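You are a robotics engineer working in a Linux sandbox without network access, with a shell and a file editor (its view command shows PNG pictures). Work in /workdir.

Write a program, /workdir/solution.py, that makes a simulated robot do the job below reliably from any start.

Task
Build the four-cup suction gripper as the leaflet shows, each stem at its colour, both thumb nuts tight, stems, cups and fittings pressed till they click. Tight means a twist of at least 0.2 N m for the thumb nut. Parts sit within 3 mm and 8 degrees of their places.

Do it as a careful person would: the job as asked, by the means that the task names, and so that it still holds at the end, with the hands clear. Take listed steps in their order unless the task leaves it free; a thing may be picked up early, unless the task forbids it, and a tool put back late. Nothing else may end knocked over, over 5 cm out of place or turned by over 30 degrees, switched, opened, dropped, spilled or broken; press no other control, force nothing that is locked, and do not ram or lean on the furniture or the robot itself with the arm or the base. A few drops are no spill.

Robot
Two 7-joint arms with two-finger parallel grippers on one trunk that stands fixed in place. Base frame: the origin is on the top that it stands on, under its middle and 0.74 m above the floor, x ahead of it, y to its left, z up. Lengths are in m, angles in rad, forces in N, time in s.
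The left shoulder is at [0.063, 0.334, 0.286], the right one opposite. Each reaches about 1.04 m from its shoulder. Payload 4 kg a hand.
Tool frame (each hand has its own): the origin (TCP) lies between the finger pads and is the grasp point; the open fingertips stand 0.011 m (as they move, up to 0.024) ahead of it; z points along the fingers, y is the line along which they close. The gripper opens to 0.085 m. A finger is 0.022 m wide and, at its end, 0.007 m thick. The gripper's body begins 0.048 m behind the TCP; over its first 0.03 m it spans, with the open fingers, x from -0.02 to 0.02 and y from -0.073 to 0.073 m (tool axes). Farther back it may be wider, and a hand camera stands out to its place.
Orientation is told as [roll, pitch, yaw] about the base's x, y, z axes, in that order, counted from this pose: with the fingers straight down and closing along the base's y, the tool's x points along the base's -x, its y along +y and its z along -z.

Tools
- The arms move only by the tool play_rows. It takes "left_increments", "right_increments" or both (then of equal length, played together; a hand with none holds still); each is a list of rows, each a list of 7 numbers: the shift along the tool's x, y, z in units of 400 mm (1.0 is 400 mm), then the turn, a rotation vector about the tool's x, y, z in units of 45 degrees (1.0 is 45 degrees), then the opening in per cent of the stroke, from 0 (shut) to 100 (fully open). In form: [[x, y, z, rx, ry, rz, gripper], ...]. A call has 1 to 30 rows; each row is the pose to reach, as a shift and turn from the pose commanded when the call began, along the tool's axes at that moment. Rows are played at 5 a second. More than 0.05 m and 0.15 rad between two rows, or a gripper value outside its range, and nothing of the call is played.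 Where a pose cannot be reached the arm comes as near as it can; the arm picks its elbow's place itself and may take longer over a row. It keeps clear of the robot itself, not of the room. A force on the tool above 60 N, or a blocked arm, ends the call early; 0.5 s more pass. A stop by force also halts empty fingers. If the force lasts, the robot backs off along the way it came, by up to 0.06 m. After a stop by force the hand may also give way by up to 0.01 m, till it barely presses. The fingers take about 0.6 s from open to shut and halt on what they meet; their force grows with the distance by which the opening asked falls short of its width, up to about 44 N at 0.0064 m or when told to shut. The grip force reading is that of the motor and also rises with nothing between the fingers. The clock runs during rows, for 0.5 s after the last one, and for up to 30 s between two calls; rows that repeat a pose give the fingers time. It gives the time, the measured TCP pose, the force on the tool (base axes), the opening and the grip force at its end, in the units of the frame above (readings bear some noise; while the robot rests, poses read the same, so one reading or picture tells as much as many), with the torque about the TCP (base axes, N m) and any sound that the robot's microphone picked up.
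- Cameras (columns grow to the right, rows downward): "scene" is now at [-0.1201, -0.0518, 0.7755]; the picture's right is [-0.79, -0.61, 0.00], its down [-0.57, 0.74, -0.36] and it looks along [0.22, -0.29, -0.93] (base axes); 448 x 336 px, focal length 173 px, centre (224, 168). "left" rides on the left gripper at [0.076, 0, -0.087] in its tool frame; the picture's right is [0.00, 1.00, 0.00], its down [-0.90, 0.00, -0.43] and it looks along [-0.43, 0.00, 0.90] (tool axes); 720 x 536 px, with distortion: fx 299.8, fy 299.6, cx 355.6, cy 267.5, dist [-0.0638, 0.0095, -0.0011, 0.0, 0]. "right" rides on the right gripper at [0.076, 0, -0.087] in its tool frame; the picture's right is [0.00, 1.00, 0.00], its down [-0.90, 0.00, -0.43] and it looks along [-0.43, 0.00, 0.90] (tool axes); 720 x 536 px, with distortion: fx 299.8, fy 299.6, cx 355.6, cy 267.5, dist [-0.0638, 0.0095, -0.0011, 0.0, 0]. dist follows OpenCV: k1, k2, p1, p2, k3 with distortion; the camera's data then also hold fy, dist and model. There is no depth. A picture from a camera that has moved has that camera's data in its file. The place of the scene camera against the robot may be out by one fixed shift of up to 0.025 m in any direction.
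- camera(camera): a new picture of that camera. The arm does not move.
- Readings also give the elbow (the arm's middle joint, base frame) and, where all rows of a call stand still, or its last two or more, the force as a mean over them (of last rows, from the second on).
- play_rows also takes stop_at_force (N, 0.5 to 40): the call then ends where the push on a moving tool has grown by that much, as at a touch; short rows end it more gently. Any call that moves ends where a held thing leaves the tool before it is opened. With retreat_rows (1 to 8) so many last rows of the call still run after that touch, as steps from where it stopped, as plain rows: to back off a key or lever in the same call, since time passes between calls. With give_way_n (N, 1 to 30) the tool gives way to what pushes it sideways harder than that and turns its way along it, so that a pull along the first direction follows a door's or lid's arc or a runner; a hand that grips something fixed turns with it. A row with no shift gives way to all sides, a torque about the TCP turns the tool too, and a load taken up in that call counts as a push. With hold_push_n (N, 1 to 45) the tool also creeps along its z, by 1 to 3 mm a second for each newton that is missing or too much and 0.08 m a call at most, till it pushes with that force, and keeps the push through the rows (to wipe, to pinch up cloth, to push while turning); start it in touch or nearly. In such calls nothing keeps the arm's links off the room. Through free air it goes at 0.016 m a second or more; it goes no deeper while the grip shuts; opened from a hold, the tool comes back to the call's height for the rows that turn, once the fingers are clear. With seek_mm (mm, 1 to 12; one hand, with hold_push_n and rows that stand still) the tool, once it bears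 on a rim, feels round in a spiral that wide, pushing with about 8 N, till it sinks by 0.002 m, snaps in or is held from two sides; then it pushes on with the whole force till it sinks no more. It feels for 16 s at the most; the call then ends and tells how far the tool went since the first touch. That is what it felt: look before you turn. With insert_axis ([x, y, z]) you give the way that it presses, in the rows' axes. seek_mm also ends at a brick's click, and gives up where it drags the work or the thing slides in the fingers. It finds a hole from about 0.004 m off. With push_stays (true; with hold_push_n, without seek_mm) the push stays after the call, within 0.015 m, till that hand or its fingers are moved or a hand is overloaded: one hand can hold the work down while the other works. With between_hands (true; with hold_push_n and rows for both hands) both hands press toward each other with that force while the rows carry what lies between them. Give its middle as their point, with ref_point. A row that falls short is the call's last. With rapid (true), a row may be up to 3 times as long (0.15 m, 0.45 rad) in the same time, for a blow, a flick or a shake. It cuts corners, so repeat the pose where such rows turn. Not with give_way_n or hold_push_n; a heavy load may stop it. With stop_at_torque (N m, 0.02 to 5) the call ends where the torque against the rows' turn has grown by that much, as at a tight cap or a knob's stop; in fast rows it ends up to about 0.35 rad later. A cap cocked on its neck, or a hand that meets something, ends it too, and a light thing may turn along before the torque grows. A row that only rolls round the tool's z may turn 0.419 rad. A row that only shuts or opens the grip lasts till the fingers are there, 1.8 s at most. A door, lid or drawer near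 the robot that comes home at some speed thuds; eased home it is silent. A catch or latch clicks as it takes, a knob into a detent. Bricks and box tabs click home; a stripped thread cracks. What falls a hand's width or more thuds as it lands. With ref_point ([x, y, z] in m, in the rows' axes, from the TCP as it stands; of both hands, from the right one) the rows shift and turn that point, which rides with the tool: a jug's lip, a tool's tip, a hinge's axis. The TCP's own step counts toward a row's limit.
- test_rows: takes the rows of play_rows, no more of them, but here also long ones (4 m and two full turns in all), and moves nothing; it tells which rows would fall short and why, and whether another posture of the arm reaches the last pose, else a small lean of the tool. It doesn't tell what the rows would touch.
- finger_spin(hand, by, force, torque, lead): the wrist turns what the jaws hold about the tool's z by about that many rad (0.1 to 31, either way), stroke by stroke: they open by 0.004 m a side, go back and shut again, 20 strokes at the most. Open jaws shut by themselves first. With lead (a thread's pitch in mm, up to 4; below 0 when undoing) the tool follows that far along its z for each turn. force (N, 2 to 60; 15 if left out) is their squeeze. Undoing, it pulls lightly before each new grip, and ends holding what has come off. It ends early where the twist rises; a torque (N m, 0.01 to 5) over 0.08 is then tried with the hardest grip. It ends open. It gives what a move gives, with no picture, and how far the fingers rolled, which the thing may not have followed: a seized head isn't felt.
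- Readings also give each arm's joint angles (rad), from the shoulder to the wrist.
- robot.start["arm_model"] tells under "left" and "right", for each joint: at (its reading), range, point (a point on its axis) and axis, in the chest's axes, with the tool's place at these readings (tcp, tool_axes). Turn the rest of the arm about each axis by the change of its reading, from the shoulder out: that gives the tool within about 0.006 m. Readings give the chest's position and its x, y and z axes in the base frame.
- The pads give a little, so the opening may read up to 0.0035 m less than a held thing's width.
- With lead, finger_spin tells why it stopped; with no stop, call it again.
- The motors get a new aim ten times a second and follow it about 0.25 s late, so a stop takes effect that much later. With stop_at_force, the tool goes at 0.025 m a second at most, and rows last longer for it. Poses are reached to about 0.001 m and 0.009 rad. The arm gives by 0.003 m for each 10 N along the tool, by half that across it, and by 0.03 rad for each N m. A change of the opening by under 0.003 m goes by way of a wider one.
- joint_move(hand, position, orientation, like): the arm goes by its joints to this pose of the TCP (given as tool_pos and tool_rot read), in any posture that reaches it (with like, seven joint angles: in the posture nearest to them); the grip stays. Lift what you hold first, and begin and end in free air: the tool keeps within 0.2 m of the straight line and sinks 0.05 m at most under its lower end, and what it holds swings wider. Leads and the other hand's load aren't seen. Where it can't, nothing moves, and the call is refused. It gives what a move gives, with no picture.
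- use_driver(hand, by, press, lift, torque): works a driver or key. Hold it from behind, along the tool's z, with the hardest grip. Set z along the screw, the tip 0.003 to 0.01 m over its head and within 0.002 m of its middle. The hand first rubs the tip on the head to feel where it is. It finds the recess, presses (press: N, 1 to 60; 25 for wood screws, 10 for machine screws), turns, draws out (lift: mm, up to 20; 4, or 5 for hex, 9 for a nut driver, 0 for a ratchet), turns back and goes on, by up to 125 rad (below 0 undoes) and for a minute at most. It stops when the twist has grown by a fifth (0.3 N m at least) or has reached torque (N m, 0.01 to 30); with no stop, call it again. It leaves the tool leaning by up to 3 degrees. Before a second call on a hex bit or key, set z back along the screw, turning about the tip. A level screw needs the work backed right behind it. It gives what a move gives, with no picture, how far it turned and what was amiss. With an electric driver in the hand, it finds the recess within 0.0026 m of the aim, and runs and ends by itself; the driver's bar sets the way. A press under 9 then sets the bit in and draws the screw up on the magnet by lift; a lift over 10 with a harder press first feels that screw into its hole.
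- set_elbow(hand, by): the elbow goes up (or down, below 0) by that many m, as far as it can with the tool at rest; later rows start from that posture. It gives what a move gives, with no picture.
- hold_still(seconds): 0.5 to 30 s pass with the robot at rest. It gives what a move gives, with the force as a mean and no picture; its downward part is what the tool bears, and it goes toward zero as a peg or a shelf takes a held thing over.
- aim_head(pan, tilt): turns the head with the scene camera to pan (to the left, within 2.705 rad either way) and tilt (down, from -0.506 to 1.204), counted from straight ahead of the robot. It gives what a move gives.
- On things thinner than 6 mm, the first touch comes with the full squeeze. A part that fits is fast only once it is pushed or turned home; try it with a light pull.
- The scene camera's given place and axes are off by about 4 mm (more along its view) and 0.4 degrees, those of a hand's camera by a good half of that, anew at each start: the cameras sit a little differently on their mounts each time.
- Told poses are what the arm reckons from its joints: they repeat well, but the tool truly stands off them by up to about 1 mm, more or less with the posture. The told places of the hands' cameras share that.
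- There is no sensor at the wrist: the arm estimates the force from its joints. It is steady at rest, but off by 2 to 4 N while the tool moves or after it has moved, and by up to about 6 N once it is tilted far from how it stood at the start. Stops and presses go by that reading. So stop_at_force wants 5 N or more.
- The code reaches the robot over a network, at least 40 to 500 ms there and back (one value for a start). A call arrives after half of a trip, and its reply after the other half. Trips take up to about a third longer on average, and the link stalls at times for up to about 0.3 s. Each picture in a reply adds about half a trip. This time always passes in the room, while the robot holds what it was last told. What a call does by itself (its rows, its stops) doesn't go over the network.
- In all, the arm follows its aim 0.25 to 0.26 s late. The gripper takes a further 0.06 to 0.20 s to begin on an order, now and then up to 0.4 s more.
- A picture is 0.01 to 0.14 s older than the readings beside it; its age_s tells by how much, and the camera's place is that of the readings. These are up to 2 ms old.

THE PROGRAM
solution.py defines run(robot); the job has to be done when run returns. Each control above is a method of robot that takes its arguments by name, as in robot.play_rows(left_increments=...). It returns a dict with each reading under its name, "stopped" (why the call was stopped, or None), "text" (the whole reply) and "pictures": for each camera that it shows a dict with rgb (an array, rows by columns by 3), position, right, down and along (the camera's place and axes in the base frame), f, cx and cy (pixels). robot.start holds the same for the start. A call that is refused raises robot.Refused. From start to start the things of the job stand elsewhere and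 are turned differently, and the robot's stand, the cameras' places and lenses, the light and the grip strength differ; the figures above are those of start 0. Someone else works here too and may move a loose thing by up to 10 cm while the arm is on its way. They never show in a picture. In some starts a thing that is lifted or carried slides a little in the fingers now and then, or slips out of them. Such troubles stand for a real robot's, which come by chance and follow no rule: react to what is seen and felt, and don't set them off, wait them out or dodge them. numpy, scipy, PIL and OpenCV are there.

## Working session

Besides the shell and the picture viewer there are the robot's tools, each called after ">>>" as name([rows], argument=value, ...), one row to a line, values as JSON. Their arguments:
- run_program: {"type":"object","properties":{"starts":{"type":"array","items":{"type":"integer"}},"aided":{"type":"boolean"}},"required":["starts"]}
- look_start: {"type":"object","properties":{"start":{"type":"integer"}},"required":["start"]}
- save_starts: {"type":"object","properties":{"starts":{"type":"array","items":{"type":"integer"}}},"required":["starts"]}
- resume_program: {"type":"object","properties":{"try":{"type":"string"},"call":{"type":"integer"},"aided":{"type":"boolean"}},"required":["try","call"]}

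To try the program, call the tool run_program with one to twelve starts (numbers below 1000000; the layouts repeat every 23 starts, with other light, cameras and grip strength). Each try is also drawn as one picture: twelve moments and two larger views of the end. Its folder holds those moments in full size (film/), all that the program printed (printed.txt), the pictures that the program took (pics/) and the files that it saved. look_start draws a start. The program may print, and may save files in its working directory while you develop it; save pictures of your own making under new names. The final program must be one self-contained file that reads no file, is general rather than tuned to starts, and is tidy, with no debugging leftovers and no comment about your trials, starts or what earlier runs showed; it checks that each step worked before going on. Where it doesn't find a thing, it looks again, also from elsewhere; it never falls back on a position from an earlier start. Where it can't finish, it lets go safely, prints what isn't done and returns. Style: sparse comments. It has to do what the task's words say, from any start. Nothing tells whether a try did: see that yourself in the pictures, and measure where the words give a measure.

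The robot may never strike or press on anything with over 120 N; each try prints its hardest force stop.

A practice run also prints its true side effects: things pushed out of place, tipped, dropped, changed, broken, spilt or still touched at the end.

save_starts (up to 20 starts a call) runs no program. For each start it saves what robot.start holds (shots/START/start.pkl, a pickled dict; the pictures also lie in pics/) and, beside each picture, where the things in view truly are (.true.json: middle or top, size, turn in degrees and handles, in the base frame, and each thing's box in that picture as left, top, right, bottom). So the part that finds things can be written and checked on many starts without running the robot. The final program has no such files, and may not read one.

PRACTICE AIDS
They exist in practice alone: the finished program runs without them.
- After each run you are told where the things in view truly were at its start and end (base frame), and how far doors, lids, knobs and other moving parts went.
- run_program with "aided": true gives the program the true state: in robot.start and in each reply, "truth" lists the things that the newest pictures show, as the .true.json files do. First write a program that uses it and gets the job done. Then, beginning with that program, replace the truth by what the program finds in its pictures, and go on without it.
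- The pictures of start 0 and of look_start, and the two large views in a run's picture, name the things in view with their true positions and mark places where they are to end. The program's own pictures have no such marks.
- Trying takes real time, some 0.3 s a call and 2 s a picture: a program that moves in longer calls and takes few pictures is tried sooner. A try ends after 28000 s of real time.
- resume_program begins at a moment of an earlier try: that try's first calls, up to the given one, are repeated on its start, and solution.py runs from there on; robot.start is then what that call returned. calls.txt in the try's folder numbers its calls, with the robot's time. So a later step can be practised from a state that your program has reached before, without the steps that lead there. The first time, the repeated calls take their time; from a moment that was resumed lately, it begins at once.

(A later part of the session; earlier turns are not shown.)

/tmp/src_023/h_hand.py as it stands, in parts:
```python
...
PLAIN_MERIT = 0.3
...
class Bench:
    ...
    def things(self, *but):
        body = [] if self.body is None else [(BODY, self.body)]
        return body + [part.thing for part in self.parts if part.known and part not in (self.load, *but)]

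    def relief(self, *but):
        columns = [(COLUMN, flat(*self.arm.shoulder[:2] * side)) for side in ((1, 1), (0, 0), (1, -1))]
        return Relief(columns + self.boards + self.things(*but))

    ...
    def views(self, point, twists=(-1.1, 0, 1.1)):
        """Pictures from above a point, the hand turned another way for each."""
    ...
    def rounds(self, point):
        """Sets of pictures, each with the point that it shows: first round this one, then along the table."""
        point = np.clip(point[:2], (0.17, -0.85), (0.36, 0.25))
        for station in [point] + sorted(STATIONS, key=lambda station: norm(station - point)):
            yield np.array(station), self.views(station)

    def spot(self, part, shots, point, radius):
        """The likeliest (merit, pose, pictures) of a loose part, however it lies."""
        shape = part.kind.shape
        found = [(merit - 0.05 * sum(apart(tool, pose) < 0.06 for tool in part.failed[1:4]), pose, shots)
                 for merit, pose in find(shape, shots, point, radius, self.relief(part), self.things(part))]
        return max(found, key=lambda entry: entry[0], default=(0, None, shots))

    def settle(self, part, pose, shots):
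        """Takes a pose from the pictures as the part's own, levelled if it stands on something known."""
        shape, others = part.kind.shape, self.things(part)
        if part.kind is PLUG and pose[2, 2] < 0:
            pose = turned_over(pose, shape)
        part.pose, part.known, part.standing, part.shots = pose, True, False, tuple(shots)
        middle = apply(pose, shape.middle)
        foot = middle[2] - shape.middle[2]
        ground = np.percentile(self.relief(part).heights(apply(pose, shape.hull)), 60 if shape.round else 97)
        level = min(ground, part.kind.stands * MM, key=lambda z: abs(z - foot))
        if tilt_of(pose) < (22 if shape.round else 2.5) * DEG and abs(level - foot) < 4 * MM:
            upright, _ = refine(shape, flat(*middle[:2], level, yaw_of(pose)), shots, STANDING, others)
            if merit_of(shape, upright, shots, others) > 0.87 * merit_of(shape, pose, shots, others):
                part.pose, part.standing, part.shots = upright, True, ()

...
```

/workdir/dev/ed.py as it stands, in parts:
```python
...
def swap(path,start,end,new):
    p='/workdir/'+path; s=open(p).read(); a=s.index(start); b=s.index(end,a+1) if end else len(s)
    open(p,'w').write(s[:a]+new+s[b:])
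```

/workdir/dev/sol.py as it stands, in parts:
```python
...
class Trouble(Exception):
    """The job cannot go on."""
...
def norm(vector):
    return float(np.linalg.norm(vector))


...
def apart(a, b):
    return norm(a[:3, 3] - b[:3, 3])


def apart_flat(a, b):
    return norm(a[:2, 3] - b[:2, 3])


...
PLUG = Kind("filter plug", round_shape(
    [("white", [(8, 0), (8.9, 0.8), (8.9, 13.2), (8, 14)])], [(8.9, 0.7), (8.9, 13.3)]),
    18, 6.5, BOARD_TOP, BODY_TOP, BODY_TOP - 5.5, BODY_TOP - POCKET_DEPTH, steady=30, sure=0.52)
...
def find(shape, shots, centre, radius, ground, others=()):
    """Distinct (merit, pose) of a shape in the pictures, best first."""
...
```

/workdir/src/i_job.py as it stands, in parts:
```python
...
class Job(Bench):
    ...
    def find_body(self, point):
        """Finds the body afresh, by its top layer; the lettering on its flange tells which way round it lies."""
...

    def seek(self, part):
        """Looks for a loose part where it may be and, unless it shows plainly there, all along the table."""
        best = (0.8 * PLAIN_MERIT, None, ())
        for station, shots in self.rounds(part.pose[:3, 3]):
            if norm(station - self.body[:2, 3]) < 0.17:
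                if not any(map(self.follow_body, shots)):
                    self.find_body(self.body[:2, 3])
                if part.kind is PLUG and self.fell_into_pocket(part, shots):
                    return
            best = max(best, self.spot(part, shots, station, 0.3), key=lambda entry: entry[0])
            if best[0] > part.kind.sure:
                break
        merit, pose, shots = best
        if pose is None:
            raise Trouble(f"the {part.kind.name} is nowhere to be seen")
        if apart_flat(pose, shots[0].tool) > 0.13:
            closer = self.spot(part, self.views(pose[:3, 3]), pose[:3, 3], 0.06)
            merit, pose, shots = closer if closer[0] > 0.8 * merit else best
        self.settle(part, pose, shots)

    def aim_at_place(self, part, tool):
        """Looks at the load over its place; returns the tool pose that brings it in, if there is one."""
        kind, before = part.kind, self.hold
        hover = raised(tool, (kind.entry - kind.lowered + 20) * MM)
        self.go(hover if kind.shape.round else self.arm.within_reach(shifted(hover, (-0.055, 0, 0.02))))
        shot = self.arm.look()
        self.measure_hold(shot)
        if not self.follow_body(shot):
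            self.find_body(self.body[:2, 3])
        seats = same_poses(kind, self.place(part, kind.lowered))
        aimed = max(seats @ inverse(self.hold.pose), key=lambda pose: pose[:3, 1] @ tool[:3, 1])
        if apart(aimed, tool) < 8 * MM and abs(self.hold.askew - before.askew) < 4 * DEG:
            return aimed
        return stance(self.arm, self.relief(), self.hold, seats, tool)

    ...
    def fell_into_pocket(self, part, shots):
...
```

```bash
cd /workdir; grep -n "spot(" src/*; PYTHONPATH=dev python3 - <<'E'
from ed import *
swap('src/h_hand.py','    def spot(','    def settle(','''    def spot(self, part, shots, point, radius):
        """The likely (merit, pose, pictures) of a loose part, however it lies, best first."""
        found = [(merit - 0.05 * sum(apart(tool, pose) < 0.06 for tool in part.failed[1:4]), pose, shots)
                 for merit, pose in find(part.kind.shape, shots, point, radius, self.relief(part), self.things(part))]
        return sorted((entry for entry in found if entry[0] > 0.7 * PLAIN_MERIT), key=lambda entry: -entry[0])

''')
swap('src/i_job.py','    def seek(','    def aim_at_place(','''    def seek(self, part):
        """Looks for a loose part where it may be, then all along the table; a doubtful find is looked at anew."""
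        finds, checked = [], []
        for station, shots in self.rounds(part.pose[:3, 3]):
            if norm(station - self.body[:2, 3]) < 0.17:
                if not any(map(self.follow_body, shots)):
                    self.find_body(self.body[:2, 3])
                if part.kind is PLUG and self.fell_into_pocket(part, shots):
                    return
            for merit, pose, _ in self.spot(part, shots, station, 0.3)[:3]:
                if merit > part.kind.sure and apart_flat(pose, shots[0].tool) < 0.13:
                    return self.settle(part, pose, shots)
                if all(apart(pose, other) > 0.02 for other in checked):
                    checked.append(pose)
                    finds += self.spot(part, self.views(pose[:3, 3], (-1.3, 0.3, 1.3)), pose[:3, 3], 0.06)[:1]
                    if finds and finds[-1][0] > part.kind.sure:
                        return self.settle(part, *finds[-1][1:])
                    finds = sorted(finds, key=lambda entry: entry[0])[-1:]
        if not finds:
            raise Trouble(f"the {part.kind.name} is nowhere to be seen")
        self.settle(part, *finds[-1][1:])

''')
E
cat src/e_arm.py src/g_room.py
```

```text
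src/h_hand.py:98:    def spot(self, part, shots, point, radius):
src/i_job.py:208:            best = max(best, self.spot(part, shots, station, 0.3), key=lambda entry: entry[0])
src/i_job.py:215:            closer = self.spot(part, self.views(pose[:3, 3]), pose[:3, 3], 0.06)

# ---------------------------------------------------------------- arms

STROKE = 0.085
SCATTER = np.diag(np.repeat((0.4 * MM, 0.0015), 3) ** 2)
UPPER_ARM, FOREARM, HAND = 0.421, 0.314, 0.31


class Link:
    """The robot, its latest readings, and the clicks that it heard with the right hand's place at the time."""

    def __init__(self, robot):
        self.robot, self.state, self.sounds = robot, robot.start, []

    def call(self, name, **arguments):
        try:
            reply = getattr(self.robot, name)(**arguments)
        except self.robot.Refused as refusal:
            raise Mishap(f"the robot refused a move ({refusal})") from refusal
        if "clock" in reply:
            self.state = reply
            self.sounds += [(sound, np.array(reply["right_tool_pos"]))
                            for sound in re.findall("snap|pop", reply.get("heard") or "")]
        return reply


def cut_short(reply):
    return bool(reply["stopped"]) or "out of reach" in reply["text"]


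class Arm:
    def __init__(self, link, hand):
        self.link, self.hand = link, hand
        self.lose_aim()
        self.grip = STROKE
        self.shoulder = np.add(link.state["arm_model"][hand]["point"][1], link.state["chest position"])
        self.eye = Eye(link.state["pictures"][hand], self.pose)

    def read(self, name):
        return self.link.state[f"{self.hand}_{name}"]

    @property
    def pose(self):
        roll, pitch, yaw = self.read("tool_rot")
        return tool_at(self.read("tool_pos"), yaw, pitch, roll)

    @property
    def opening(self):
        return self.read("opening")

    @property
    def force(self):
        return np.array(self.read("ft_force"))

    def play(self, poses, free=True, grip=None, **options):
        """One row for each pose; a new grip sets in once the hand is under way."""
        rows = []
        for number, pose in enumerate(poses):
            if grip is not None and number == min(3, len(poses) - 1):
                self.grip = grip
            step = inverse(self.aim) @ pose
            rows.append([*(step[:3, 3] / 0.4), *(rotvec_of(step) / (np.pi / 4)), 100 * ramp(self.grip, 0, STROKE)])
        reply = self.link.call("play_rows", **{f"{self.hand}_increments": np.array(rows).tolist()}, **options)
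        if cut_short(reply) or "hold_push_n" in options:
            self.lose_aim()
        else:
            self.follow_aim(poses[-1], free)
        return reply

    def lose_aim(self):
        self.aim, self.doubt = self.pose, np.diag(np.repeat((2 * MM, 0.01), 3) ** 2)

    def follow_aim(self, aim, free):
        """Rows count from the commanded pose, which is not told: filter it from the readings in free air."""
        lever = np.eye(6)
        lever[:3, 3:] = np.cross(np.eye(3), self.aim[:3, 3] - aim[:3, 3])
        self.aim, self.doubt = aim, lever @ self.doubt @ lever.T + SCATTER / 100
        if free:
            error = np.r_[self.pose[:3, 3] - aim[:3, 3], rotvec_of(self.pose @ inverse(aim))]
            weight = np.linalg.inv(self.doubt + SCATTER)
            if error @ weight @ error > 40:
                return self.lose_aim()
            change = self.doubt @ weight @ error
            self.doubt = self.doubt - self.doubt @ weight @ self.doubt
            self.aim = frame(aim[:3, 3] + change[:3], change[3:]) @ shifted(aim, -aim[:3, 3])

    def path(self, goals, step, turn=0.14):
        poses, here = [], self.aim
        for goal in goals:
            shift, spin = goal[:3, 3] - here[:3, 3], rotvec_of(inverse(here) @ goal)
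            count = int(max(norm(shift) / step, norm(spin) / turn)) + 1
            poses += [shifted(here, shift * k) @ frame(rotvec=spin * k) for k in np.arange(1, count + 1) / count]
            here = goal
        return poses

    def move(self, *goals, step=0.045, rest=0, **options):
        poses = self.path(goals, step) + [goals[-1]] * rest
        while len(poses) > 28:
            reply = self.play(poses[:24], **{**options, "free": False})
            poses = poses[24:]
            if cut_short(reply):
                return reply
        return self.play(poses, **options)

    def creep(self, goal, force, step=0.005):
        """Moves until the goal or a touch that holds up a second time. Returns how far it stayed short."""
        short = np.inf
        for _ in range(6):
            if not cut_short(self.move(goal, step=step, free=False, stop_at_force=force)):
                return 0.0
            before, short = short, apart(self.pose, goal)
            if short < 1.5 * MM or before - short < 1.5 * MM:
                break
        return short

    def posture(self, poses):
        """The wrist's distance from the shoulder, its bearing and its bend, and the hand's twist."""
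        wrist = poses[..., :3, 3] - HAND * poses[..., :3, 2] - self.shoulder
        distance, out = np.linalg.norm(wrist, axis=-1), unit(wrist[..., :2])
        spread = (FOREARM ** 2 + distance ** 2 - UPPER_ARM ** 2) / (2 * FOREARM * distance)
        forearm = np.arcsin(spread.clip(-1, 1)) + np.arcsin(wrist[..., 2] / distance)
        lean = np.arctan2((poses[..., :2, 2] * out).sum(-1), -poses[..., 2, 2])
        bearing = np.arctan2(out[..., 1], out[..., 0])
        heading = np.arctan2(poses[..., 1, 0] + poses[..., 0, 1], poses[..., 0, 0] - poses[..., 1, 1])
        return distance, bearing, forearm - lean, wrap(heading - bearing)

    def cramped(self, poses):
        """The elbow is folded up, the wrist is straight, or the upper arm would have to lean back."""
        distance, _, bend, _ = self.posture(poses)
        over = poses[..., :3, 3] - HAND * poses[..., :3, 2] - self.shoulder - UPPER_ARM * UP
        return (distance < 0.253) | (bend < 0.16) | (np.linalg.norm(over, axis=-1) < FOREARM + 0.02)

    def reaches(self, poses):
        distance, bearing, bend, twist = self.posture(poses)
        return ~self.cramped(poses) & (distance < 0.71) & (abs(bearing) < 1.7) & (bend < 1.9) & (abs(twist) < 2.4)

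    def within_reach(self, pose):
        out = unit((pose[:3, 3] - self.shoulder) * (1, 1, 0))
        while self.cramped(pose) and norm(pose[:3, 3] - self.shoulder) < 0.6:
            pose = shifted(pose, 2 * MM * out)
        return pose

    def route(self, goal, count=120):
        """Close-set poses from here to the goal that stay out of the shoulder's way and keep the hand untwisted."""
        ends = np.array([self.aim, goal])
        _, bearing, _, twist = self.posture(ends)
        yaws = bearing + twist + np.pi
        numbers = [np.r_[end[:3, 3], rotvec_of(end @ inverse(tool_at((0, 0, 0), yaw))), yaw] for end, yaw in zip(ends, yaws)]
        between = [self.within_reach(frame(n[:3], n[3:6]) @ tool_at((0, 0, 0), n[6])) for n in np.linspace(*numbers, count)]
        return np.array([self.aim, *between[1:-1], goal])

    def straighten(self):
        """Lifts the hand and, if the robot lets it, brings the elbow back over the line from shoulder to wrist."""
        for height in (0.21, 0.24, 0.28):
            self.move(self.within_reach(at_height(self.aim, max(self.aim[2, 3], height))), step=0.03)
            _, bearing, _, twist = self.posture(self.aim)
            with suppress(Mishap):
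                self.link.call("joint_move", hand=self.hand, position=self.aim[:3, 3].tolist(),
                               orientation=self.read("tool_rot"), like=[float(bearing), 0.3, 0, 2.1, 0, 0.8, float(twist)])
                return self.lose_aim()

    def spin(self, angle, torque, pitch):
        reply = self.link.call("finger_spin", hand=self.hand, by=angle, torque=torque, lead=pitch, force=30)
        self.lose_aim()
        self.grip = self.opening
        return reply

    def set_grip(self, width):
        return self.play([self.aim], free=False, grip=width)

    def look(self):
        picture = self.link.call("camera", camera=self.hand)["pictures"][self.hand]
        return Shot(picture, self.eye, self.pose, self.opening)



# ---------------------------------------------------------------- room for the hand

MAP_CORNER, MAP_CELLS = np.array([-0.05, -1.05]), np.array([620, 1500])
MARGINS = (1, 3, 6, 10)
STEEPEST_LEAN = 56 * DEG


class Relief:
    """A height map, in cells of a millimetre, of the things on the table."""

    def __init__(self, things):
        points = np.concatenate([np.zeros((1, 3))] + [apply(pose, shape.skin) for shape, pose in things])
        points = points[np.argsort(points[:, 2])]
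        heights = np.zeros(MAP_CELLS, np.float32)
        heights[self.cells(points)] = points[:, 2].clip(0)
        self.maps = {0: cv2.morphologyEx(heights, cv2.MORPH_CLOSE, np.ones((3, 3)))}

    @staticmethod
    def cells(points):
        index = ((points[..., :2] - MAP_CORNER) / MM).round().astype(int).clip(0, MAP_CELLS - 1)
        return index[..., 0], index[..., 1]

    def heights(self, points, margin=0):
        if margin not in self.maps:
            disc = cv2.getStructuringElement(cv2.MORPH_ELLIPSE, (2 * margin + 1,) * 2)
            self.maps[margin] = cv2.dilate(self.maps[0], disc)
        return self.maps[margin][self.cells(points)]

    def gaps(self, poses, cloud, margin):
        """For each pose of the cloud: how far it is above whatever lies within the margin (mm) of it."""
        gaps = []
        for batch in np.array_split(poses, len(poses) // 300 + 1):
            points = cloud @ batch[:, :3, :3].transpose(0, 2, 1) + batch[:, None, :3, 3]
            gaps.append((points[..., 2] - self.heights(points, margin)).min(1))
        return np.concatenate(gaps)

    def elbow_room(self, tools, width):
        """For each tool pose: how many of the margins are free round fingers that hold this width (mm)."""
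        room = np.zeros(len(tools), int)
        for passed, margin in enumerate(MARGINS):
            index = np.flatnonzero(room == passed)
            room[index] += self.gaps(tools[index], hand_cloud(width, width + 7), margin) > 0.4 * MM
        return room


def block(low, high, counts):
    points = np.array(list(itertools.product(*map(np.linspace, low, high, counts))))
    return points[(np.isclose(points, low) | np.isclose(points, high)).any(1)]


@lru_cache(None)
def hand_cloud(shut, opened):
    """Points on the hand in the tool frame, its fingers swept between two openings (mm)."""
    finger = block((-11, 0, 0), (11, 1, 42), (7, 4, 13))
    outer = opened / 2 + np.interp(finger[:, 2], (3, 15, 42), (7.3, 14, 16))
    finger = np.c_[finger[:, 0], shut / 2 + finger[:, 1] * (outer - shut / 2), finger[:, 2]]
    knuckles = block((-20, -1, 44), (20, 1, 110), (7, 13, 9))
    knuckles[:, 1] *= np.interp(knuckles[:, 2], (44, 80), (opened / 2 + 31, 75))
    tip = finger_reach(shut * MM) / MM
    fingers = np.r_[finger, finger * (1, -1, 1), knuckles] * (1, 1, -1) + (0, 0, tip)
    camera = block((45, -22, -112), (92, 22, -80), (6, 6, 4))
    wrist = block((-42, -42, -280), (42, 42, -85), (6, 6, 12))
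    return np.r_[fingers, camera, wrist] * MM


@dataclass(eq=False)
class Hold:
    """How a part sits in the hand: its pose in the tool frame, and its width (mm) between the pads."""
    pose: np.ndarray
    width: float
    flaw: float = 0.0

    @property
    def askew(self):
        return np.pi - tilt_of(self.pose)


def hold_at(point, width, depth, angle=0.0, side=0.0, flaw=0.0):
    """The hold that has a point of the part at a depth between the fingers, its axis turned about the pads' normal."""
    pads = frame((side * MM, 0, finger_reach(width * MM) - depth * MM), (0, np.pi + angle, 0))
    return Hold(pads @ frame(-np.array(point) * MM), width, flaw)


def usual_hold(kind):
    return hold_at((0, 0, kind.tips), kind.width, 0)


@lru_cache(None)
def other_holds(kind):
    """The holds that keep a part securely, for when it does not stand free and upright."""
    shape = kind.shape
    if not shape.round:
        return [hold_at((x, 0, tips), kind.width, 0, angle, flaw=abs(x) / 60 + abs(angle) + tips / 12)
                for x in range(-84, 85, 12) for angle in (0, -0.3, 0.3)
                for tips in (-3, -1, 0.7, 3, 5) if tips < shape.middle[2] / MM]
    holds, middle = [], shape.middle / MM
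    skin = shape.skin[shape.skin[:, 1] >= 0] / MM - middle
    spine = skin[(skin[:, 1] == 0) & (skin[:, 0] > 0)]
    for side, depth in itertools.product(range(-16, 17, 4 if middle[2] > 10 else 2), range(-12, 27, 2)):
        for angle in np.arange(-180, 180, 10) * DEG:
            turn = frame((side, 0, -depth), (0, np.pi + angle, 0))
            skin_in, spine_in = (np.minimum(11 - abs(p[:, 0]), -p[:, 2]) for p in (apply(turn, skin), apply(turn, spine * UP)))
            half = skin[skin_in > -2, 1].max(initial=0)
            touch = (spine[:, 0] > half - 0.5) & (spine_in > 0)
            if half > 6 and spine_in[touch].max(initial=0) > 2.9:
                flaw = (0.4 * ramp(spine_in[touch].max(), 8, 3) + 0.2 * ramp(np.ptp(spine[touch, 2]), 12, 0)
                        + abs(spine[touch, 2].mean()) / 60)
                holds.append(hold_at(middle, round(2 * half), depth, angle, side, flaw))
        bite = min(11 - abs(side), depth)
        if bite > 2.9 and not kind.soft:
            ends = hold_at((0, 0, 0), round(2 * middle[2]), depth, 0, side, 0.2 + 0.5 * ramp(bite, 8, 3))
            holds += [Hold(ends.pose @ frame(rotvec=(sign * np.pi / 2, 0, 0)) @ frame(-shape.middle), ends.width, ends.flaw)
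                      for sign in (1, -1)]
    return holds


def same_poses(kind, pose, taking=False):
    """The poses that count as the same for this kind of part; a hand can take any sheet from either side."""
    if kind.shape.round:
        turns = np.arctan2(pose[2, 1], pose[2, 0] + 1e-9) + np.arange(0, 360, 15) * DEG
    else:
        turns = (0, np.pi) if kind is GASKET or taking else (0,)
    return np.array([pose @ flat(0, 0, 0, turn) for turn in turns])


def strain(arm, tools):
    """How awkward each tool pose is; infinite where it is out of the question."""
    lean = np.arccos(-tools[:, 2, 2].clip(-1, 1))
    possible = arm.reaches(tools) & (lean < STEEPEST_LEAN) & (abs(tools[:, 2, 1]) < 0.6)
    return np.where(possible, 0.4 * lean + abs(tools[:, 2, 1]) + 0.06 * arm.posture(tools)[3] ** 2, np.inf)


def stance(arm, relief, hold, places, like=None):
    """The handiest tool pose that holds a part at one of the places, or None."""
    tools = places @ inverse(hold.pose)
    cost = strain(arm, tools)
    if like is not None:
        cost += 0.3 * (1 - tools[:, :3, 1] @ like[:3, 1])
    tools, cost = tools[cost < np.inf], cost[cost < np.inf]
    room = relief.elbow_room(tools, hold.width)
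    return tools[np.where(room > 0, cost - 0.3 * room, np.inf).argmin()] if room.any() else None


def plan_grasp(arm, relief, kind, pose, seats, failed):
    """The tool pose and width to take a part with: if it can be, one that needs no second grip to reach the seats."""
    def more_grips(hold):
        if hold.askew < STEEPEST_LEAN and stance(arm, relief, hold, seats) is not None:
            return 0
        if hold.askew > STEEPEST_LEAN + kind.steady * DEG:
            return 2.5 if hold.askew < 138 * DEG else 4
        hand = apply(inverse(hold.pose), hand_cloud(hold.width, hold.width + 7))
        leaning = same_poses(kind, frame(rotvec=(0, kind.steady * DEG, 0)))[:, 2, :3].T
        return 1 if ((hand @ leaning).min(0) - (kind.shape.hull @ leaning).min(0)).max() > -1.5 * MM else 2.5

    def tried(tools):
        return sum(ramp(np.linalg.norm((tools - tool)[..., :3, :] * (1, 1, 1, 30), axis=(-2, -1)), 1.0, 0.3) for tool in failed)

    places = same_poses(kind, pose, True)
    if tilt_of(pose) < 12 * DEG:
        tool = stance(arm, relief, usual_hold(kind), places, tool_at((0, 0, 0), np.pi))
        if tool is not None and tried(tool) < 1.5:
            return tool, kind.width
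    if kind is PLUG:
        places = np.r_[places, same_poses(kind, turned_over(pose, kind.shape))]
    holds = other_holds(kind)
    tools = np.concatenate([places @ inverse(hold.pose) for hold in holds])
    which = np.repeat(np.arange(len(holds)), len(places))
    widths, flaws = np.array([(hold.width, hold.flaw) for hold in holds])[which].T
    cost = strain(arm, tools) + flaws + tried(tools)
    for width in set(widths):
        index = np.flatnonzero((cost < np.inf) & (widths == width))
        cost[index] += np.array((np.inf, 0.7, 0.3, 0.1, 0))[relief.elbow_room(tools[index], width)]
    for number in set(which[cost < np.inf]):
        cost[which == number] += 0.7 * more_grips(holds[number])
    if cost.min() == np.inf:
        raise Mishap("there is no room for the fingers")
    return tools[cost.argmin()], widths[cost.argmin()]


def free_spots(arm, relief, size):
    """Level squares of this half size that the hand can reach from all sides, nearest first."""
    spots = np.mgrid[0.16:0.31:0.01, -0.86:0.24:0.01, 0:1].reshape(3, -1).T
    patch = np.mgrid[-size:size:0.006, -size:size:0.006, 0:1].reshape(3, -1).T
    ground = relief.heights(spots[:, None] + patch, 3)
    spots[:, 2] = ground.max(1)
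    spots = spots[(np.ptp(ground, axis=1) < MM) & (np.linalg.norm((spots - arm.shoulder)[:, :2], axis=1) > 0.3)
                  & (spots[:, 2] < RACK_TOP * MM)]
    return spots[np.argsort(np.linalg.norm(spots - arm.aim[:3, 3], axis=1) + RANDOM.uniform(0, 0.04, len(spots)))]


def plan_set_down(arm, relief, kind, hold):
    """The tool pose that puts a round part down close by, as nearly upright as it goes, or None."""
    shape = kind.shape
    for tilt in sorted({0, kind.steady / 2, kind.steady, 90, 110, 180}) if shape.round else ():
        for spot in free_spots(arm, relief, 0.026 if tilt < 90 else 0.038)[:120:4]:
            bearing = np.arctan2(*(spot - arm.shoulder)[1::-1])
            for drop, heading in itertools.product((0, 3) if tilt < 90 else (0, 3, 7), (1.2, -1.2, 1.7, -1.7, 2.2, -2.2)):
                place = flat(0, 0, 0, bearing - np.sign(bearing) * heading) @ frame(rotvec=(0, tilt * DEG, 0)) @ frame(-shape.middle)
                place = shifted(place, spot + UP * (drop * MM - apply(place, shape.skin)[:, 2].min()))
                tool = stance(arm, relief, hold, same_poses(kind, place))
                if tool is not None:
                    return tool
    return None
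```

```bash
cd /workdir; PYTHONPATH=dev python3 - <<'E'
from ed import *
swap('src/i_job.py','    def seek(','    def aim_at_place(','''    def seek(self, part):
        """Looks for a loose part where it may be, then all along the table; a doubtful find is looked at anew."""
        best, checked = (0, None, ()), []
        for station, shots in self.rounds(part.pose[:3, 3]):
            if norm(station - self.body[:2, 3]) < 0.17:
                if not any(map(self.follow_body, shots)):
                    self.find_body(self.body[:2, 3])
                if part.kind is PLUG and self.fell_into_pocket(part, shots):
                    return
            for merit, pose, _ in self.spot(part, shots, station, 0.3)[:3]:
                if merit > part.kind.sure and apart_flat(pose, shots[0].tool) < 0.13:
                    best = merit, pose, shots
                elif all(apart(pose, other) > 0.02 for other in checked):
                    checked.append(pose)
                    closer = self.spot(part, self.views(pose[:3, 3], (-1.3, 0.3, 1.3)), pose[:3, 3], 0.06)
                    best = max([best] + closer, key=lambda entry: entry[0])
                if best[0] > part.kind.sure:
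                    return self.settle(part, *best[1:])
        if best[0] < 0.8 * PLAIN_MERIT:
            raise Trouble(f"the {part.kind.name} is nowhere to be seen")
        self.settle(part, *best[1:])

''')
E
ls runs/025_start61; cat runs/025_start61/printed.txt; tail -5 runs/025_start61/calls.txt; tail -12 runs/025_start61/trace.txt | cut -c1-250; grep -m12 find runs/025_start60/trace.txt | cut -c1-100; cat src/a_geom.py src/c_fit.py
```

```text
calls.txt
eye_right.pkl
film
film.png
log.pkl
my
pics
printed.txt
solution.py
trace.txt
world.pkl
21 76.6 s camera
22 80.0 s play_rows
23 80.2 s camera
24 83.7 s play_rows
25 83.8 s camera
#16 64.1 r   p[288.9, -291.2, 159.1] r[0.002, 0.0, -3.033] F[-0.7, -0.9, -0.9] T[0.07, -0.31, 0.04] o0.0851 g0.0 
#17 camera right 
#18 67.7 r   p[289.0, -290.9, 159.8] r[0.005, 0.002, -1.936] F[0.1, -0.3, -1.3] T[0.07, -0.06, -0.12] o0.0851 g0.1 
#19 camera right 
   find body 5s [(0.56, [215, -314, 0], 0), (0.32, [218, -250, 0], 0), (0.24, [214, -333, 0], 0), (0.23, [216, -295, 0], 0), (0.23, [217, -278, 0], 0)]
   find_body [215.1, -313.9, 0.0] tilt 0 ax [0.0, 0.0, 1.0] yaw 87.4 | 
#20 76.4 r   p[239.1, -0.2, 159.8] r[0.0, -0.005, -1.407] F[-0.7, -1.1, -0.4] T[0.18, -0.15, -0.07] o0.0851 g0.0 
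#21 camera right 
#22 80.0 r   p[239.2, -0.2, 159.9] r[-0.002, 0.002, -2.499] F[0.6, 1.0, 0.8] T[-0.2, 0.02, 0.07] o0.0851 g0.2 
#23 camera right 
#24 83.7 r   p[239.5, 0.2, 159.8] r[-0.003, 0.0, 2.682] F[-0.4, -1.1, -1.0] T[0.14, -0.17, -0.04] o0.0851 g0.0 
#25 camera right 
   find gasket 1s [(0.78, [195, -619, 20], 0), (0.62, [195, -746, 20], 0), (0.58, [195, -683, 20], 0
   find gasket 1s [(0.83, [195, -621, 20], 0), (0.49, [194, -557, 20], 0), (0.45, [195, -589, 20], 0
   find gasket 1s [(0.82, [196, -622, 20], 0), (0.59, [196, -686, 20], 0), (0.51, [196, -654, 20], 0
   find port plate 4s [(0.8, [114, -620, 20], 0), (0.51, [114, -684, 20], 0), (0.49, [114, -556, 20]
   find gasket 6s [(0.88, [196, -620, 20], 0), (0.55, [196, -684, 20], 0), (0.54, [196, -556, 20], 0
   find port plate 7s [(0.79, [114, -620, 20], 0), (0.53, [114, -556, 20], 0), (0.48, [114, -684, 20
   find thumb nut 1s [(0.82, [248, -650, 8], 0), (0.75, [248, -590, 8], 0)]
   find filter plug 2s [(0.73, [290, -695, 8], 0), (0.67, [290, -545, 8], 0), (0.65, [247, -725, 8],
   find board 6s [(0.41, [202, -620, 0], 0), (0.32, [187, -620, 0], 0), (0.26, [268, -611, 0], 0), (
   find body 4s [(0.59, [194, -322, 0], 0), (0.36, [183, -259, 0], 0), (0.28, [191, -303, 0], 0), (0
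   find_body [194.3, -322.0, 0.0] tilt 0 ax [0.0, 0.0, 1.0] yaw 99.7 | 
   find board 18s [(0.58, [202, 0, 0], 0), (0.46, [187, 0, 0], 0), (0.42, [202, 30, 0], 0), (0.41, [
"""Builds the four-cup suction gripper in the order of its leaflet."""
import itertools
import re
from contextlib import suppress
from dataclasses import dataclass, field
from functools import cached_property, lru_cache

import cv2
import numpy as np
from scipy import ndimage
from scipy.spatial import KDTree
from scipy.spatial.transform import Rotation

MM = 0.001
DEG = np.pi / 180
UP = np.array([0.0, 0.0, 1.0])


class Mishap(Exception):
    """An attempt went wrong and can be made again."""


class Trouble(Exception):
    """The job cannot go on."""


# ---------------------------------------------------------------- poses (4 x 4)

def frame(position=(0, 0, 0), rotvec=(0, 0, 0)):
    pose = np.eye(4)
    pose[:3, :3] = cv2.Rodrigues(np.array(rotvec, float))[0]
    pose[:3, 3] = position
    return pose


def flat(x, y, z=0.0, yaw=0.0):
    return frame((x, y, z), (0, 0, yaw))


def tool_at(position, yaw, pitch=0.0, roll=0.0):
    pose = frame(position)
    pose[:3, :3] = Rotation.from_euler("xyz", (roll, pitch, yaw)).as_matrix() @ np.diag([-1.0, 1, -1])
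    return pose


def inverse(pose):
    out = np.eye(4)
    out[:3, :3] = pose[:3, :3].T
    out[:3, 3] = -pose[:3, :3].T @ pose[:3, 3]
    return out


def apply(pose, points):
    return np.asarray(points, float) @ pose[:3, :3].T + pose[:3, 3]


def shifted(pose, shift):
    return frame(shift) @ pose


def raised(pose, height):
    return shifted(pose, UP * height)


def at_height(pose, z):
    return raised(pose, z - pose[2, 3])


def backed(tool, distance):
    return tool @ frame((0, 0, -distance))


def rotvec_of(pose):
    return Rotation.from_matrix(pose[:3, :3]).as_rotvec()


def yaw_of(pose):
    return np.arctan2(-pose[0, 1], pose[1, 1])


def wrap(angle):
    return (angle + np.pi) % (2 * np.pi) - np.pi


def norm(vector):
    return float(np.linalg.norm(vector))


def unit(vectors):
    return vectors / (np.linalg.norm(vectors, axis=-1, keepdims=True) + 1e-12)


def ramp(values, low, high):
    return np.clip((values - low) / (high - low), 0, 1)


def tilt_of(pose):
    return np.arccos(np.clip(pose[2, 2], -1, 1))


def nudged(pose, pivot, values):
    """The pose shifted by values[:3] and turned by values[3:] about a point of its own, along the outer axes."""
    point = apply(pose, pivot)
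    return frame(point + values[:3], values[3:]) @ shifted(pose, -point)


def apart(a, b):
    return norm(a[:3, 3] - b[:3, 3])


def apart_flat(a, b):
    return norm(a[:2, 3] - b[:2, 3])


# ---------------------------------------------------------------- edge models

ELEVATIONS = np.arange(-85, 90, 10) * DEG
RANDOM = np.random.default_rng(0)


def some(rows, count):
    return rows[np.resize(RANDOM.permutation(len(rows)), count)]


class Shape:
    """The edges, solids and colours of a thing in its own frame, given in mm."""

    def __init__(self):
        self.points, self.tangents = np.zeros((0, 3)), np.zeros((0, 3))
        self.skin, self.colours = np.zeros((0, 3)), np.zeros(0, object)
        self.cones, self.boxes, self.profiles = [], [], []

    def edge(self, points, tangents):
        self.points = np.r_[self.points, points * MM]
        self.tangents = np.r_[self.tangents, np.broadcast_to(tangents, points.shape)]
        return self

    def ring(self, radius, z, x=0.0):
        angle = np.linspace(0, 2 * np.pi, int(10 + 2.7 * radius), endpoint=False)
        cos, sin = np.cos(angle), np.sin(angle)
        return self.edge(np.c_[x + radius * cos, radius * sin, z + 0 * cos], np.c_[-sin, cos, 0 * cos])

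    def rectangle(self, length, width, z, x=0.0, y=0.0, spacing=4.1):
        corners = np.array([(x + i * length / 2, y + j * width / 2, z) for i, j in ((1, 1), (-1, 1), (-1, -1), (1, -1))])
        for a, b in zip(corners, np.roll(corners, 1, 0)):
            count = int(norm(b - a) / spacing) + 1
            self.edge(a + np.outer((np.arange(count) + 1) / (count + 1), b - a), (b - a) / norm(b - a))
        return self

    def cover(self, points, colour):
        self.skin = np.r_[self.skin, np.array(points) * MM]
        self.colours = np.r_[self.colours, [colour] * len(points)]

    def box(self, length, width, foot, top, colour, x=0.0, y=0.0, spacing=4.1):
        self.boxes.append(np.array([(x, y, (foot + top) / 2), (length / 2, width / 2, (top - foot) / 2)]) * MM)
        along, across = (np.linspace(-size / 2, size / 2, int(size / 1.4) + 2) for size in (length, width))
        self.cover(list(itertools.product(x + along, y + across, [top])), colour)
        return self.rectangle(length, width, top, x, y, spacing)

    def turned(self, profile, colour="", x=0.0):
        """A solid of revolution from (radius, z) pairs, foot first; only its outline counts as an edge."""
        profile = np.array(profile, float)
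        self.profiles.append((x * MM, profile * MM))
        closed = np.r_[profile[:1] * (0, 1), profile, profile[-1:] * (0, 1)]
        for a, b in zip(closed, closed[1:]):
            count = int((b[1] - a[1]) / 1.3)
            self.cones += [(x * MM, *((a + (b - a) * (k + 0.5) / count) * MM), (b[0] - a[0]) / (b[1] - a[1]))
                           for k in range(count)]
            self.cover([(x + radius * np.cos(angle), radius * np.sin(angle), z)
                        for radius, z in np.linspace(a, b, int(norm(b - a) / 1.4) + 2)
                        for angle in np.linspace(0, 2 * np.pi, int(4.5 * radius) + 1, endpoint=False)], colour)
        return self

    @property
    def round(self):
        return not self.boxes

    @cached_property
    def middle(self):
        return UP * self.skin[:, 2].max() / 2

    @cached_property
    def radius(self):
        return np.linalg.norm(self.skin - self.middle, axis=1).max()

    @cached_property
    def hull(self):
        return some(self.skin, 60) if self.round else some(self.skin, 150) * (1, 1, 0)

    @cached_property
    def aspects(self):
        """For each elevation of the eye: samples of the edges in sight, and weighted samples for each colour."""
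        edges, patches = [], {colour: [] for colour in sorted(set(self.colours) - {""})}
        for elevation in ELEVATIONS if self.round else ELEVATIONS[-1:]:
            view = frame(self.middle, (0, -elevation, 0))
            eye = apply(view, (0.25, 0, 0))
            points, tangents = self.contour(eye)
            edges.append(some(np.c_[points, tangents][~self.hides(points, eye)], 48 if self.round else 120))
            for colour, samples in patches.items():
                samples.append(self.colour_samples(colour, view))
        return np.array(edges, np.float32), {colour: np.array(patch, np.float32) for colour, patch in patches.items()}

    def colour_samples(self, colour, view, count=24):
        """Points that show a colour from the view's x axis, and points beside them, of negative weight, that must not."""
        skin = apply(inverse(view), self.skin)
        order = np.argsort(-skin[:, 0])
        front = order[np.unique((skin[order, 1:] / (2 * MM)).round(), axis=0, return_index=True)[1]]
        own = front[self.colours[front] == colour]
        if not len(own):
            return np.zeros((2 * count, 4))
        weight = np.full(count, np.sqrt(len(own)))
        if colour in GREYS or not self.round:
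            return np.c_[some(self.skin[own], 2 * count) * ((0.9, 0.9, 1) if self.round else 1), np.r_[weight, weight] / 2]
        grid = np.mgrid[-36:37, -36:37].reshape(2, -1).T * MM
        distance, nearest = KDTree(skin[own, 1:]).query(grid)
        around = np.c_[skin[own[nearest], 0], grid][abs(distance - 2.4 * MM) < 0.6 * MM]
        return np.r_[np.c_[some(self.skin[own], count) * (0.9, 0.9, 1), weight], np.c_[apply(view, some(around, count)), -weight]]

    def contour(self, eye):
        if not self.cones:
            return self.points, self.tangents
        x, radius, z, slope = np.array(self.cones * 2).T
        side = np.repeat((1, -1), len(self.cones))
        grazing = (radius + slope * (eye[2] - z)) / np.hypot(eye[0] - x, eye[1] + 1e-9)
        angle = np.arctan2(eye[1], eye[0] - x) + side * np.arccos(np.clip(grazing, -1, 1))
        radius = np.where(abs(grazing) < 1, radius, 0)
        cos, sin = np.cos(angle), np.sin(angle)
        return (np.r_[self.points, np.c_[x + radius * cos, radius * sin, z]],
                np.r_[self.tangents, np.c_[slope * cos, slope * sin, 1 + 0 * z]])

    def contains(self, points, margin):
        inside = np.zeros(points.shape[:-1], bool)
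        for middle, half in self.boxes:
            inside |= (abs(points - middle) < half + margin).all(-1)
        for x, profile in self.profiles:
            z = points[..., 2]
            radius = np.interp(z, profile[:, 1], profile[:, 0])
            inside |= ((np.hypot(points[..., 0] - x, points[..., 1]) < radius + margin)
                       & (z > profile[0, 1] - margin) & (z < profile[-1, 1] + margin))
        return inside

    def hides(self, points, eye, margin=-0.15 * MM):
        towards = unit(eye - points)
        steps = np.r_[0.6:6:0.9, 6:100:2.0] * MM
        return self.contains(points[:, None] + towards[:, None] * steps[:, None], margin).any(1)


@dataclass
class Sight:
    """One shape at a supposed pose in one picture; others are the (shape, pose) that may hide it."""
    shot: Shot
    shape: Shape
    pose: np.ndarray
    others: tuple = ()
    camera: np.ndarray = None

    def __post_init__(self):
        if self.camera is None:
            self.camera = self.shot.camera
        self.eye = apply(inverse(self.pose), self.camera[:3, 3])
        self.points, self.tangents = self.shape.contour(self.eye)
        self.pixels = self.shot.project(apply(self.pose, self.points), self.camera)

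    def normals(self):
        along = self.shot.project(apply(self.pose, self.points + 1e-4 * self.tangents), self.camera) - self.pixels
        return unit(along[:, ::-1] * (1, -1))

    def visible(self):
        index = np.flatnonzero(sample(self.shot.free, self.pixels) > 0.99)
        index = index[~self.shape.hides(self.points[index], self.eye)]
        for shape, pose in self.others:
            into = inverse(pose) @ self.pose
            index = index[~shape.hides(apply(into, self.points[index]), apply(into, self.eye), 0)]
        return index

    def edges(self, index, reach):
        """For each model point: its normal, the distance to the likeliest edge along it, and that edge's weight."""
        normals = self.normals()[index]
        offsets = np.arange(-reach - 0.5, reach + 0.6, 0.5)
        pixels = self.pixels[index, None] + normals[:, None] * offsets[:, None]
        strength = edge_strength(self.shot, pixels, normals[:, None])
        before, middle, after = strength[:, :-2], strength[:, 1:-1], strength[:, 2:]
        peak = (middle >= before) & (middle > after) & (sample(self.shot.free, pixels[:, 1:-1]) > 0.99)
        merit = peak * np.sqrt(middle) * np.exp(-0.7 * (offsets[1:-1] / reach) ** 2)
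        best = (np.arange(len(index)), merit.argmax(1))
        a, b, c = before[best], middle[best], after[best]
        distance = offsets[1:-1][best[1]] + 0.25 * np.clip((a - c) / np.minimum(a - 2 * b + c, -1e-9), -1, 1)
        return normals, distance, peak[best] * ramp(b, FAINT_EDGE, CLEAR_EDGE)


def edge_strength(shot, pixels, normals):
    across = sample(shot.slope[0], pixels) * normals[..., :1] + sample(shot.slope[1], pixels) * normals[..., 1:]
    return np.linalg.norm(across, axis=-1)


def fit(scene, spread, reaches=(5, 3, 2, 1.5, 1.5), start=None):
    """Finds the parameters that lay the sights of scene(parameters) on the pictures' edges.

    spread is how far each parameter is expected from zero. Returns them with the share of edge points that agree.
    """
    spread = np.array(spread, float)
    values = np.zeros(len(spread)) if start is None else np.array(start, float)
    for reach in reaches:
        sights = scene(values)
        indices = [sight.visible() for sight in sights]
        if sum(map(len, indices)) < 10:
            return values, 0.0
        normals, distance, weight = map(np.concatenate, zip(*(s.edges(i, reach) for s, i in zip(sights, indices))))

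        def across(others):
            return (np.concatenate([s.pixels[i] for s, i in zip(others, indices)]) * normals).sum(1)

        jacobian = np.column_stack([across(scene(values + 1e-5 * axis)) - across(sights)
                                    for axis in np.eye(len(values))]) / 1e-5
        step, prior = np.zeros(len(values)), 1 / spread ** 2
        for scale in np.geomspace(reach, max(reach / 5, 0.5), 5):
            trust = weight / (1 + ((distance - jacobian @ step) / scale) ** 2) ** 2
            step = np.linalg.solve(jacobian.T * trust @ jacobian + np.diag(prior),
                                   jacobian.T @ (trust * distance) - prior * values)
        values = values + step
    return values, float(np.mean(weight * (abs(distance - jacobian @ step) < 1.0)))
```

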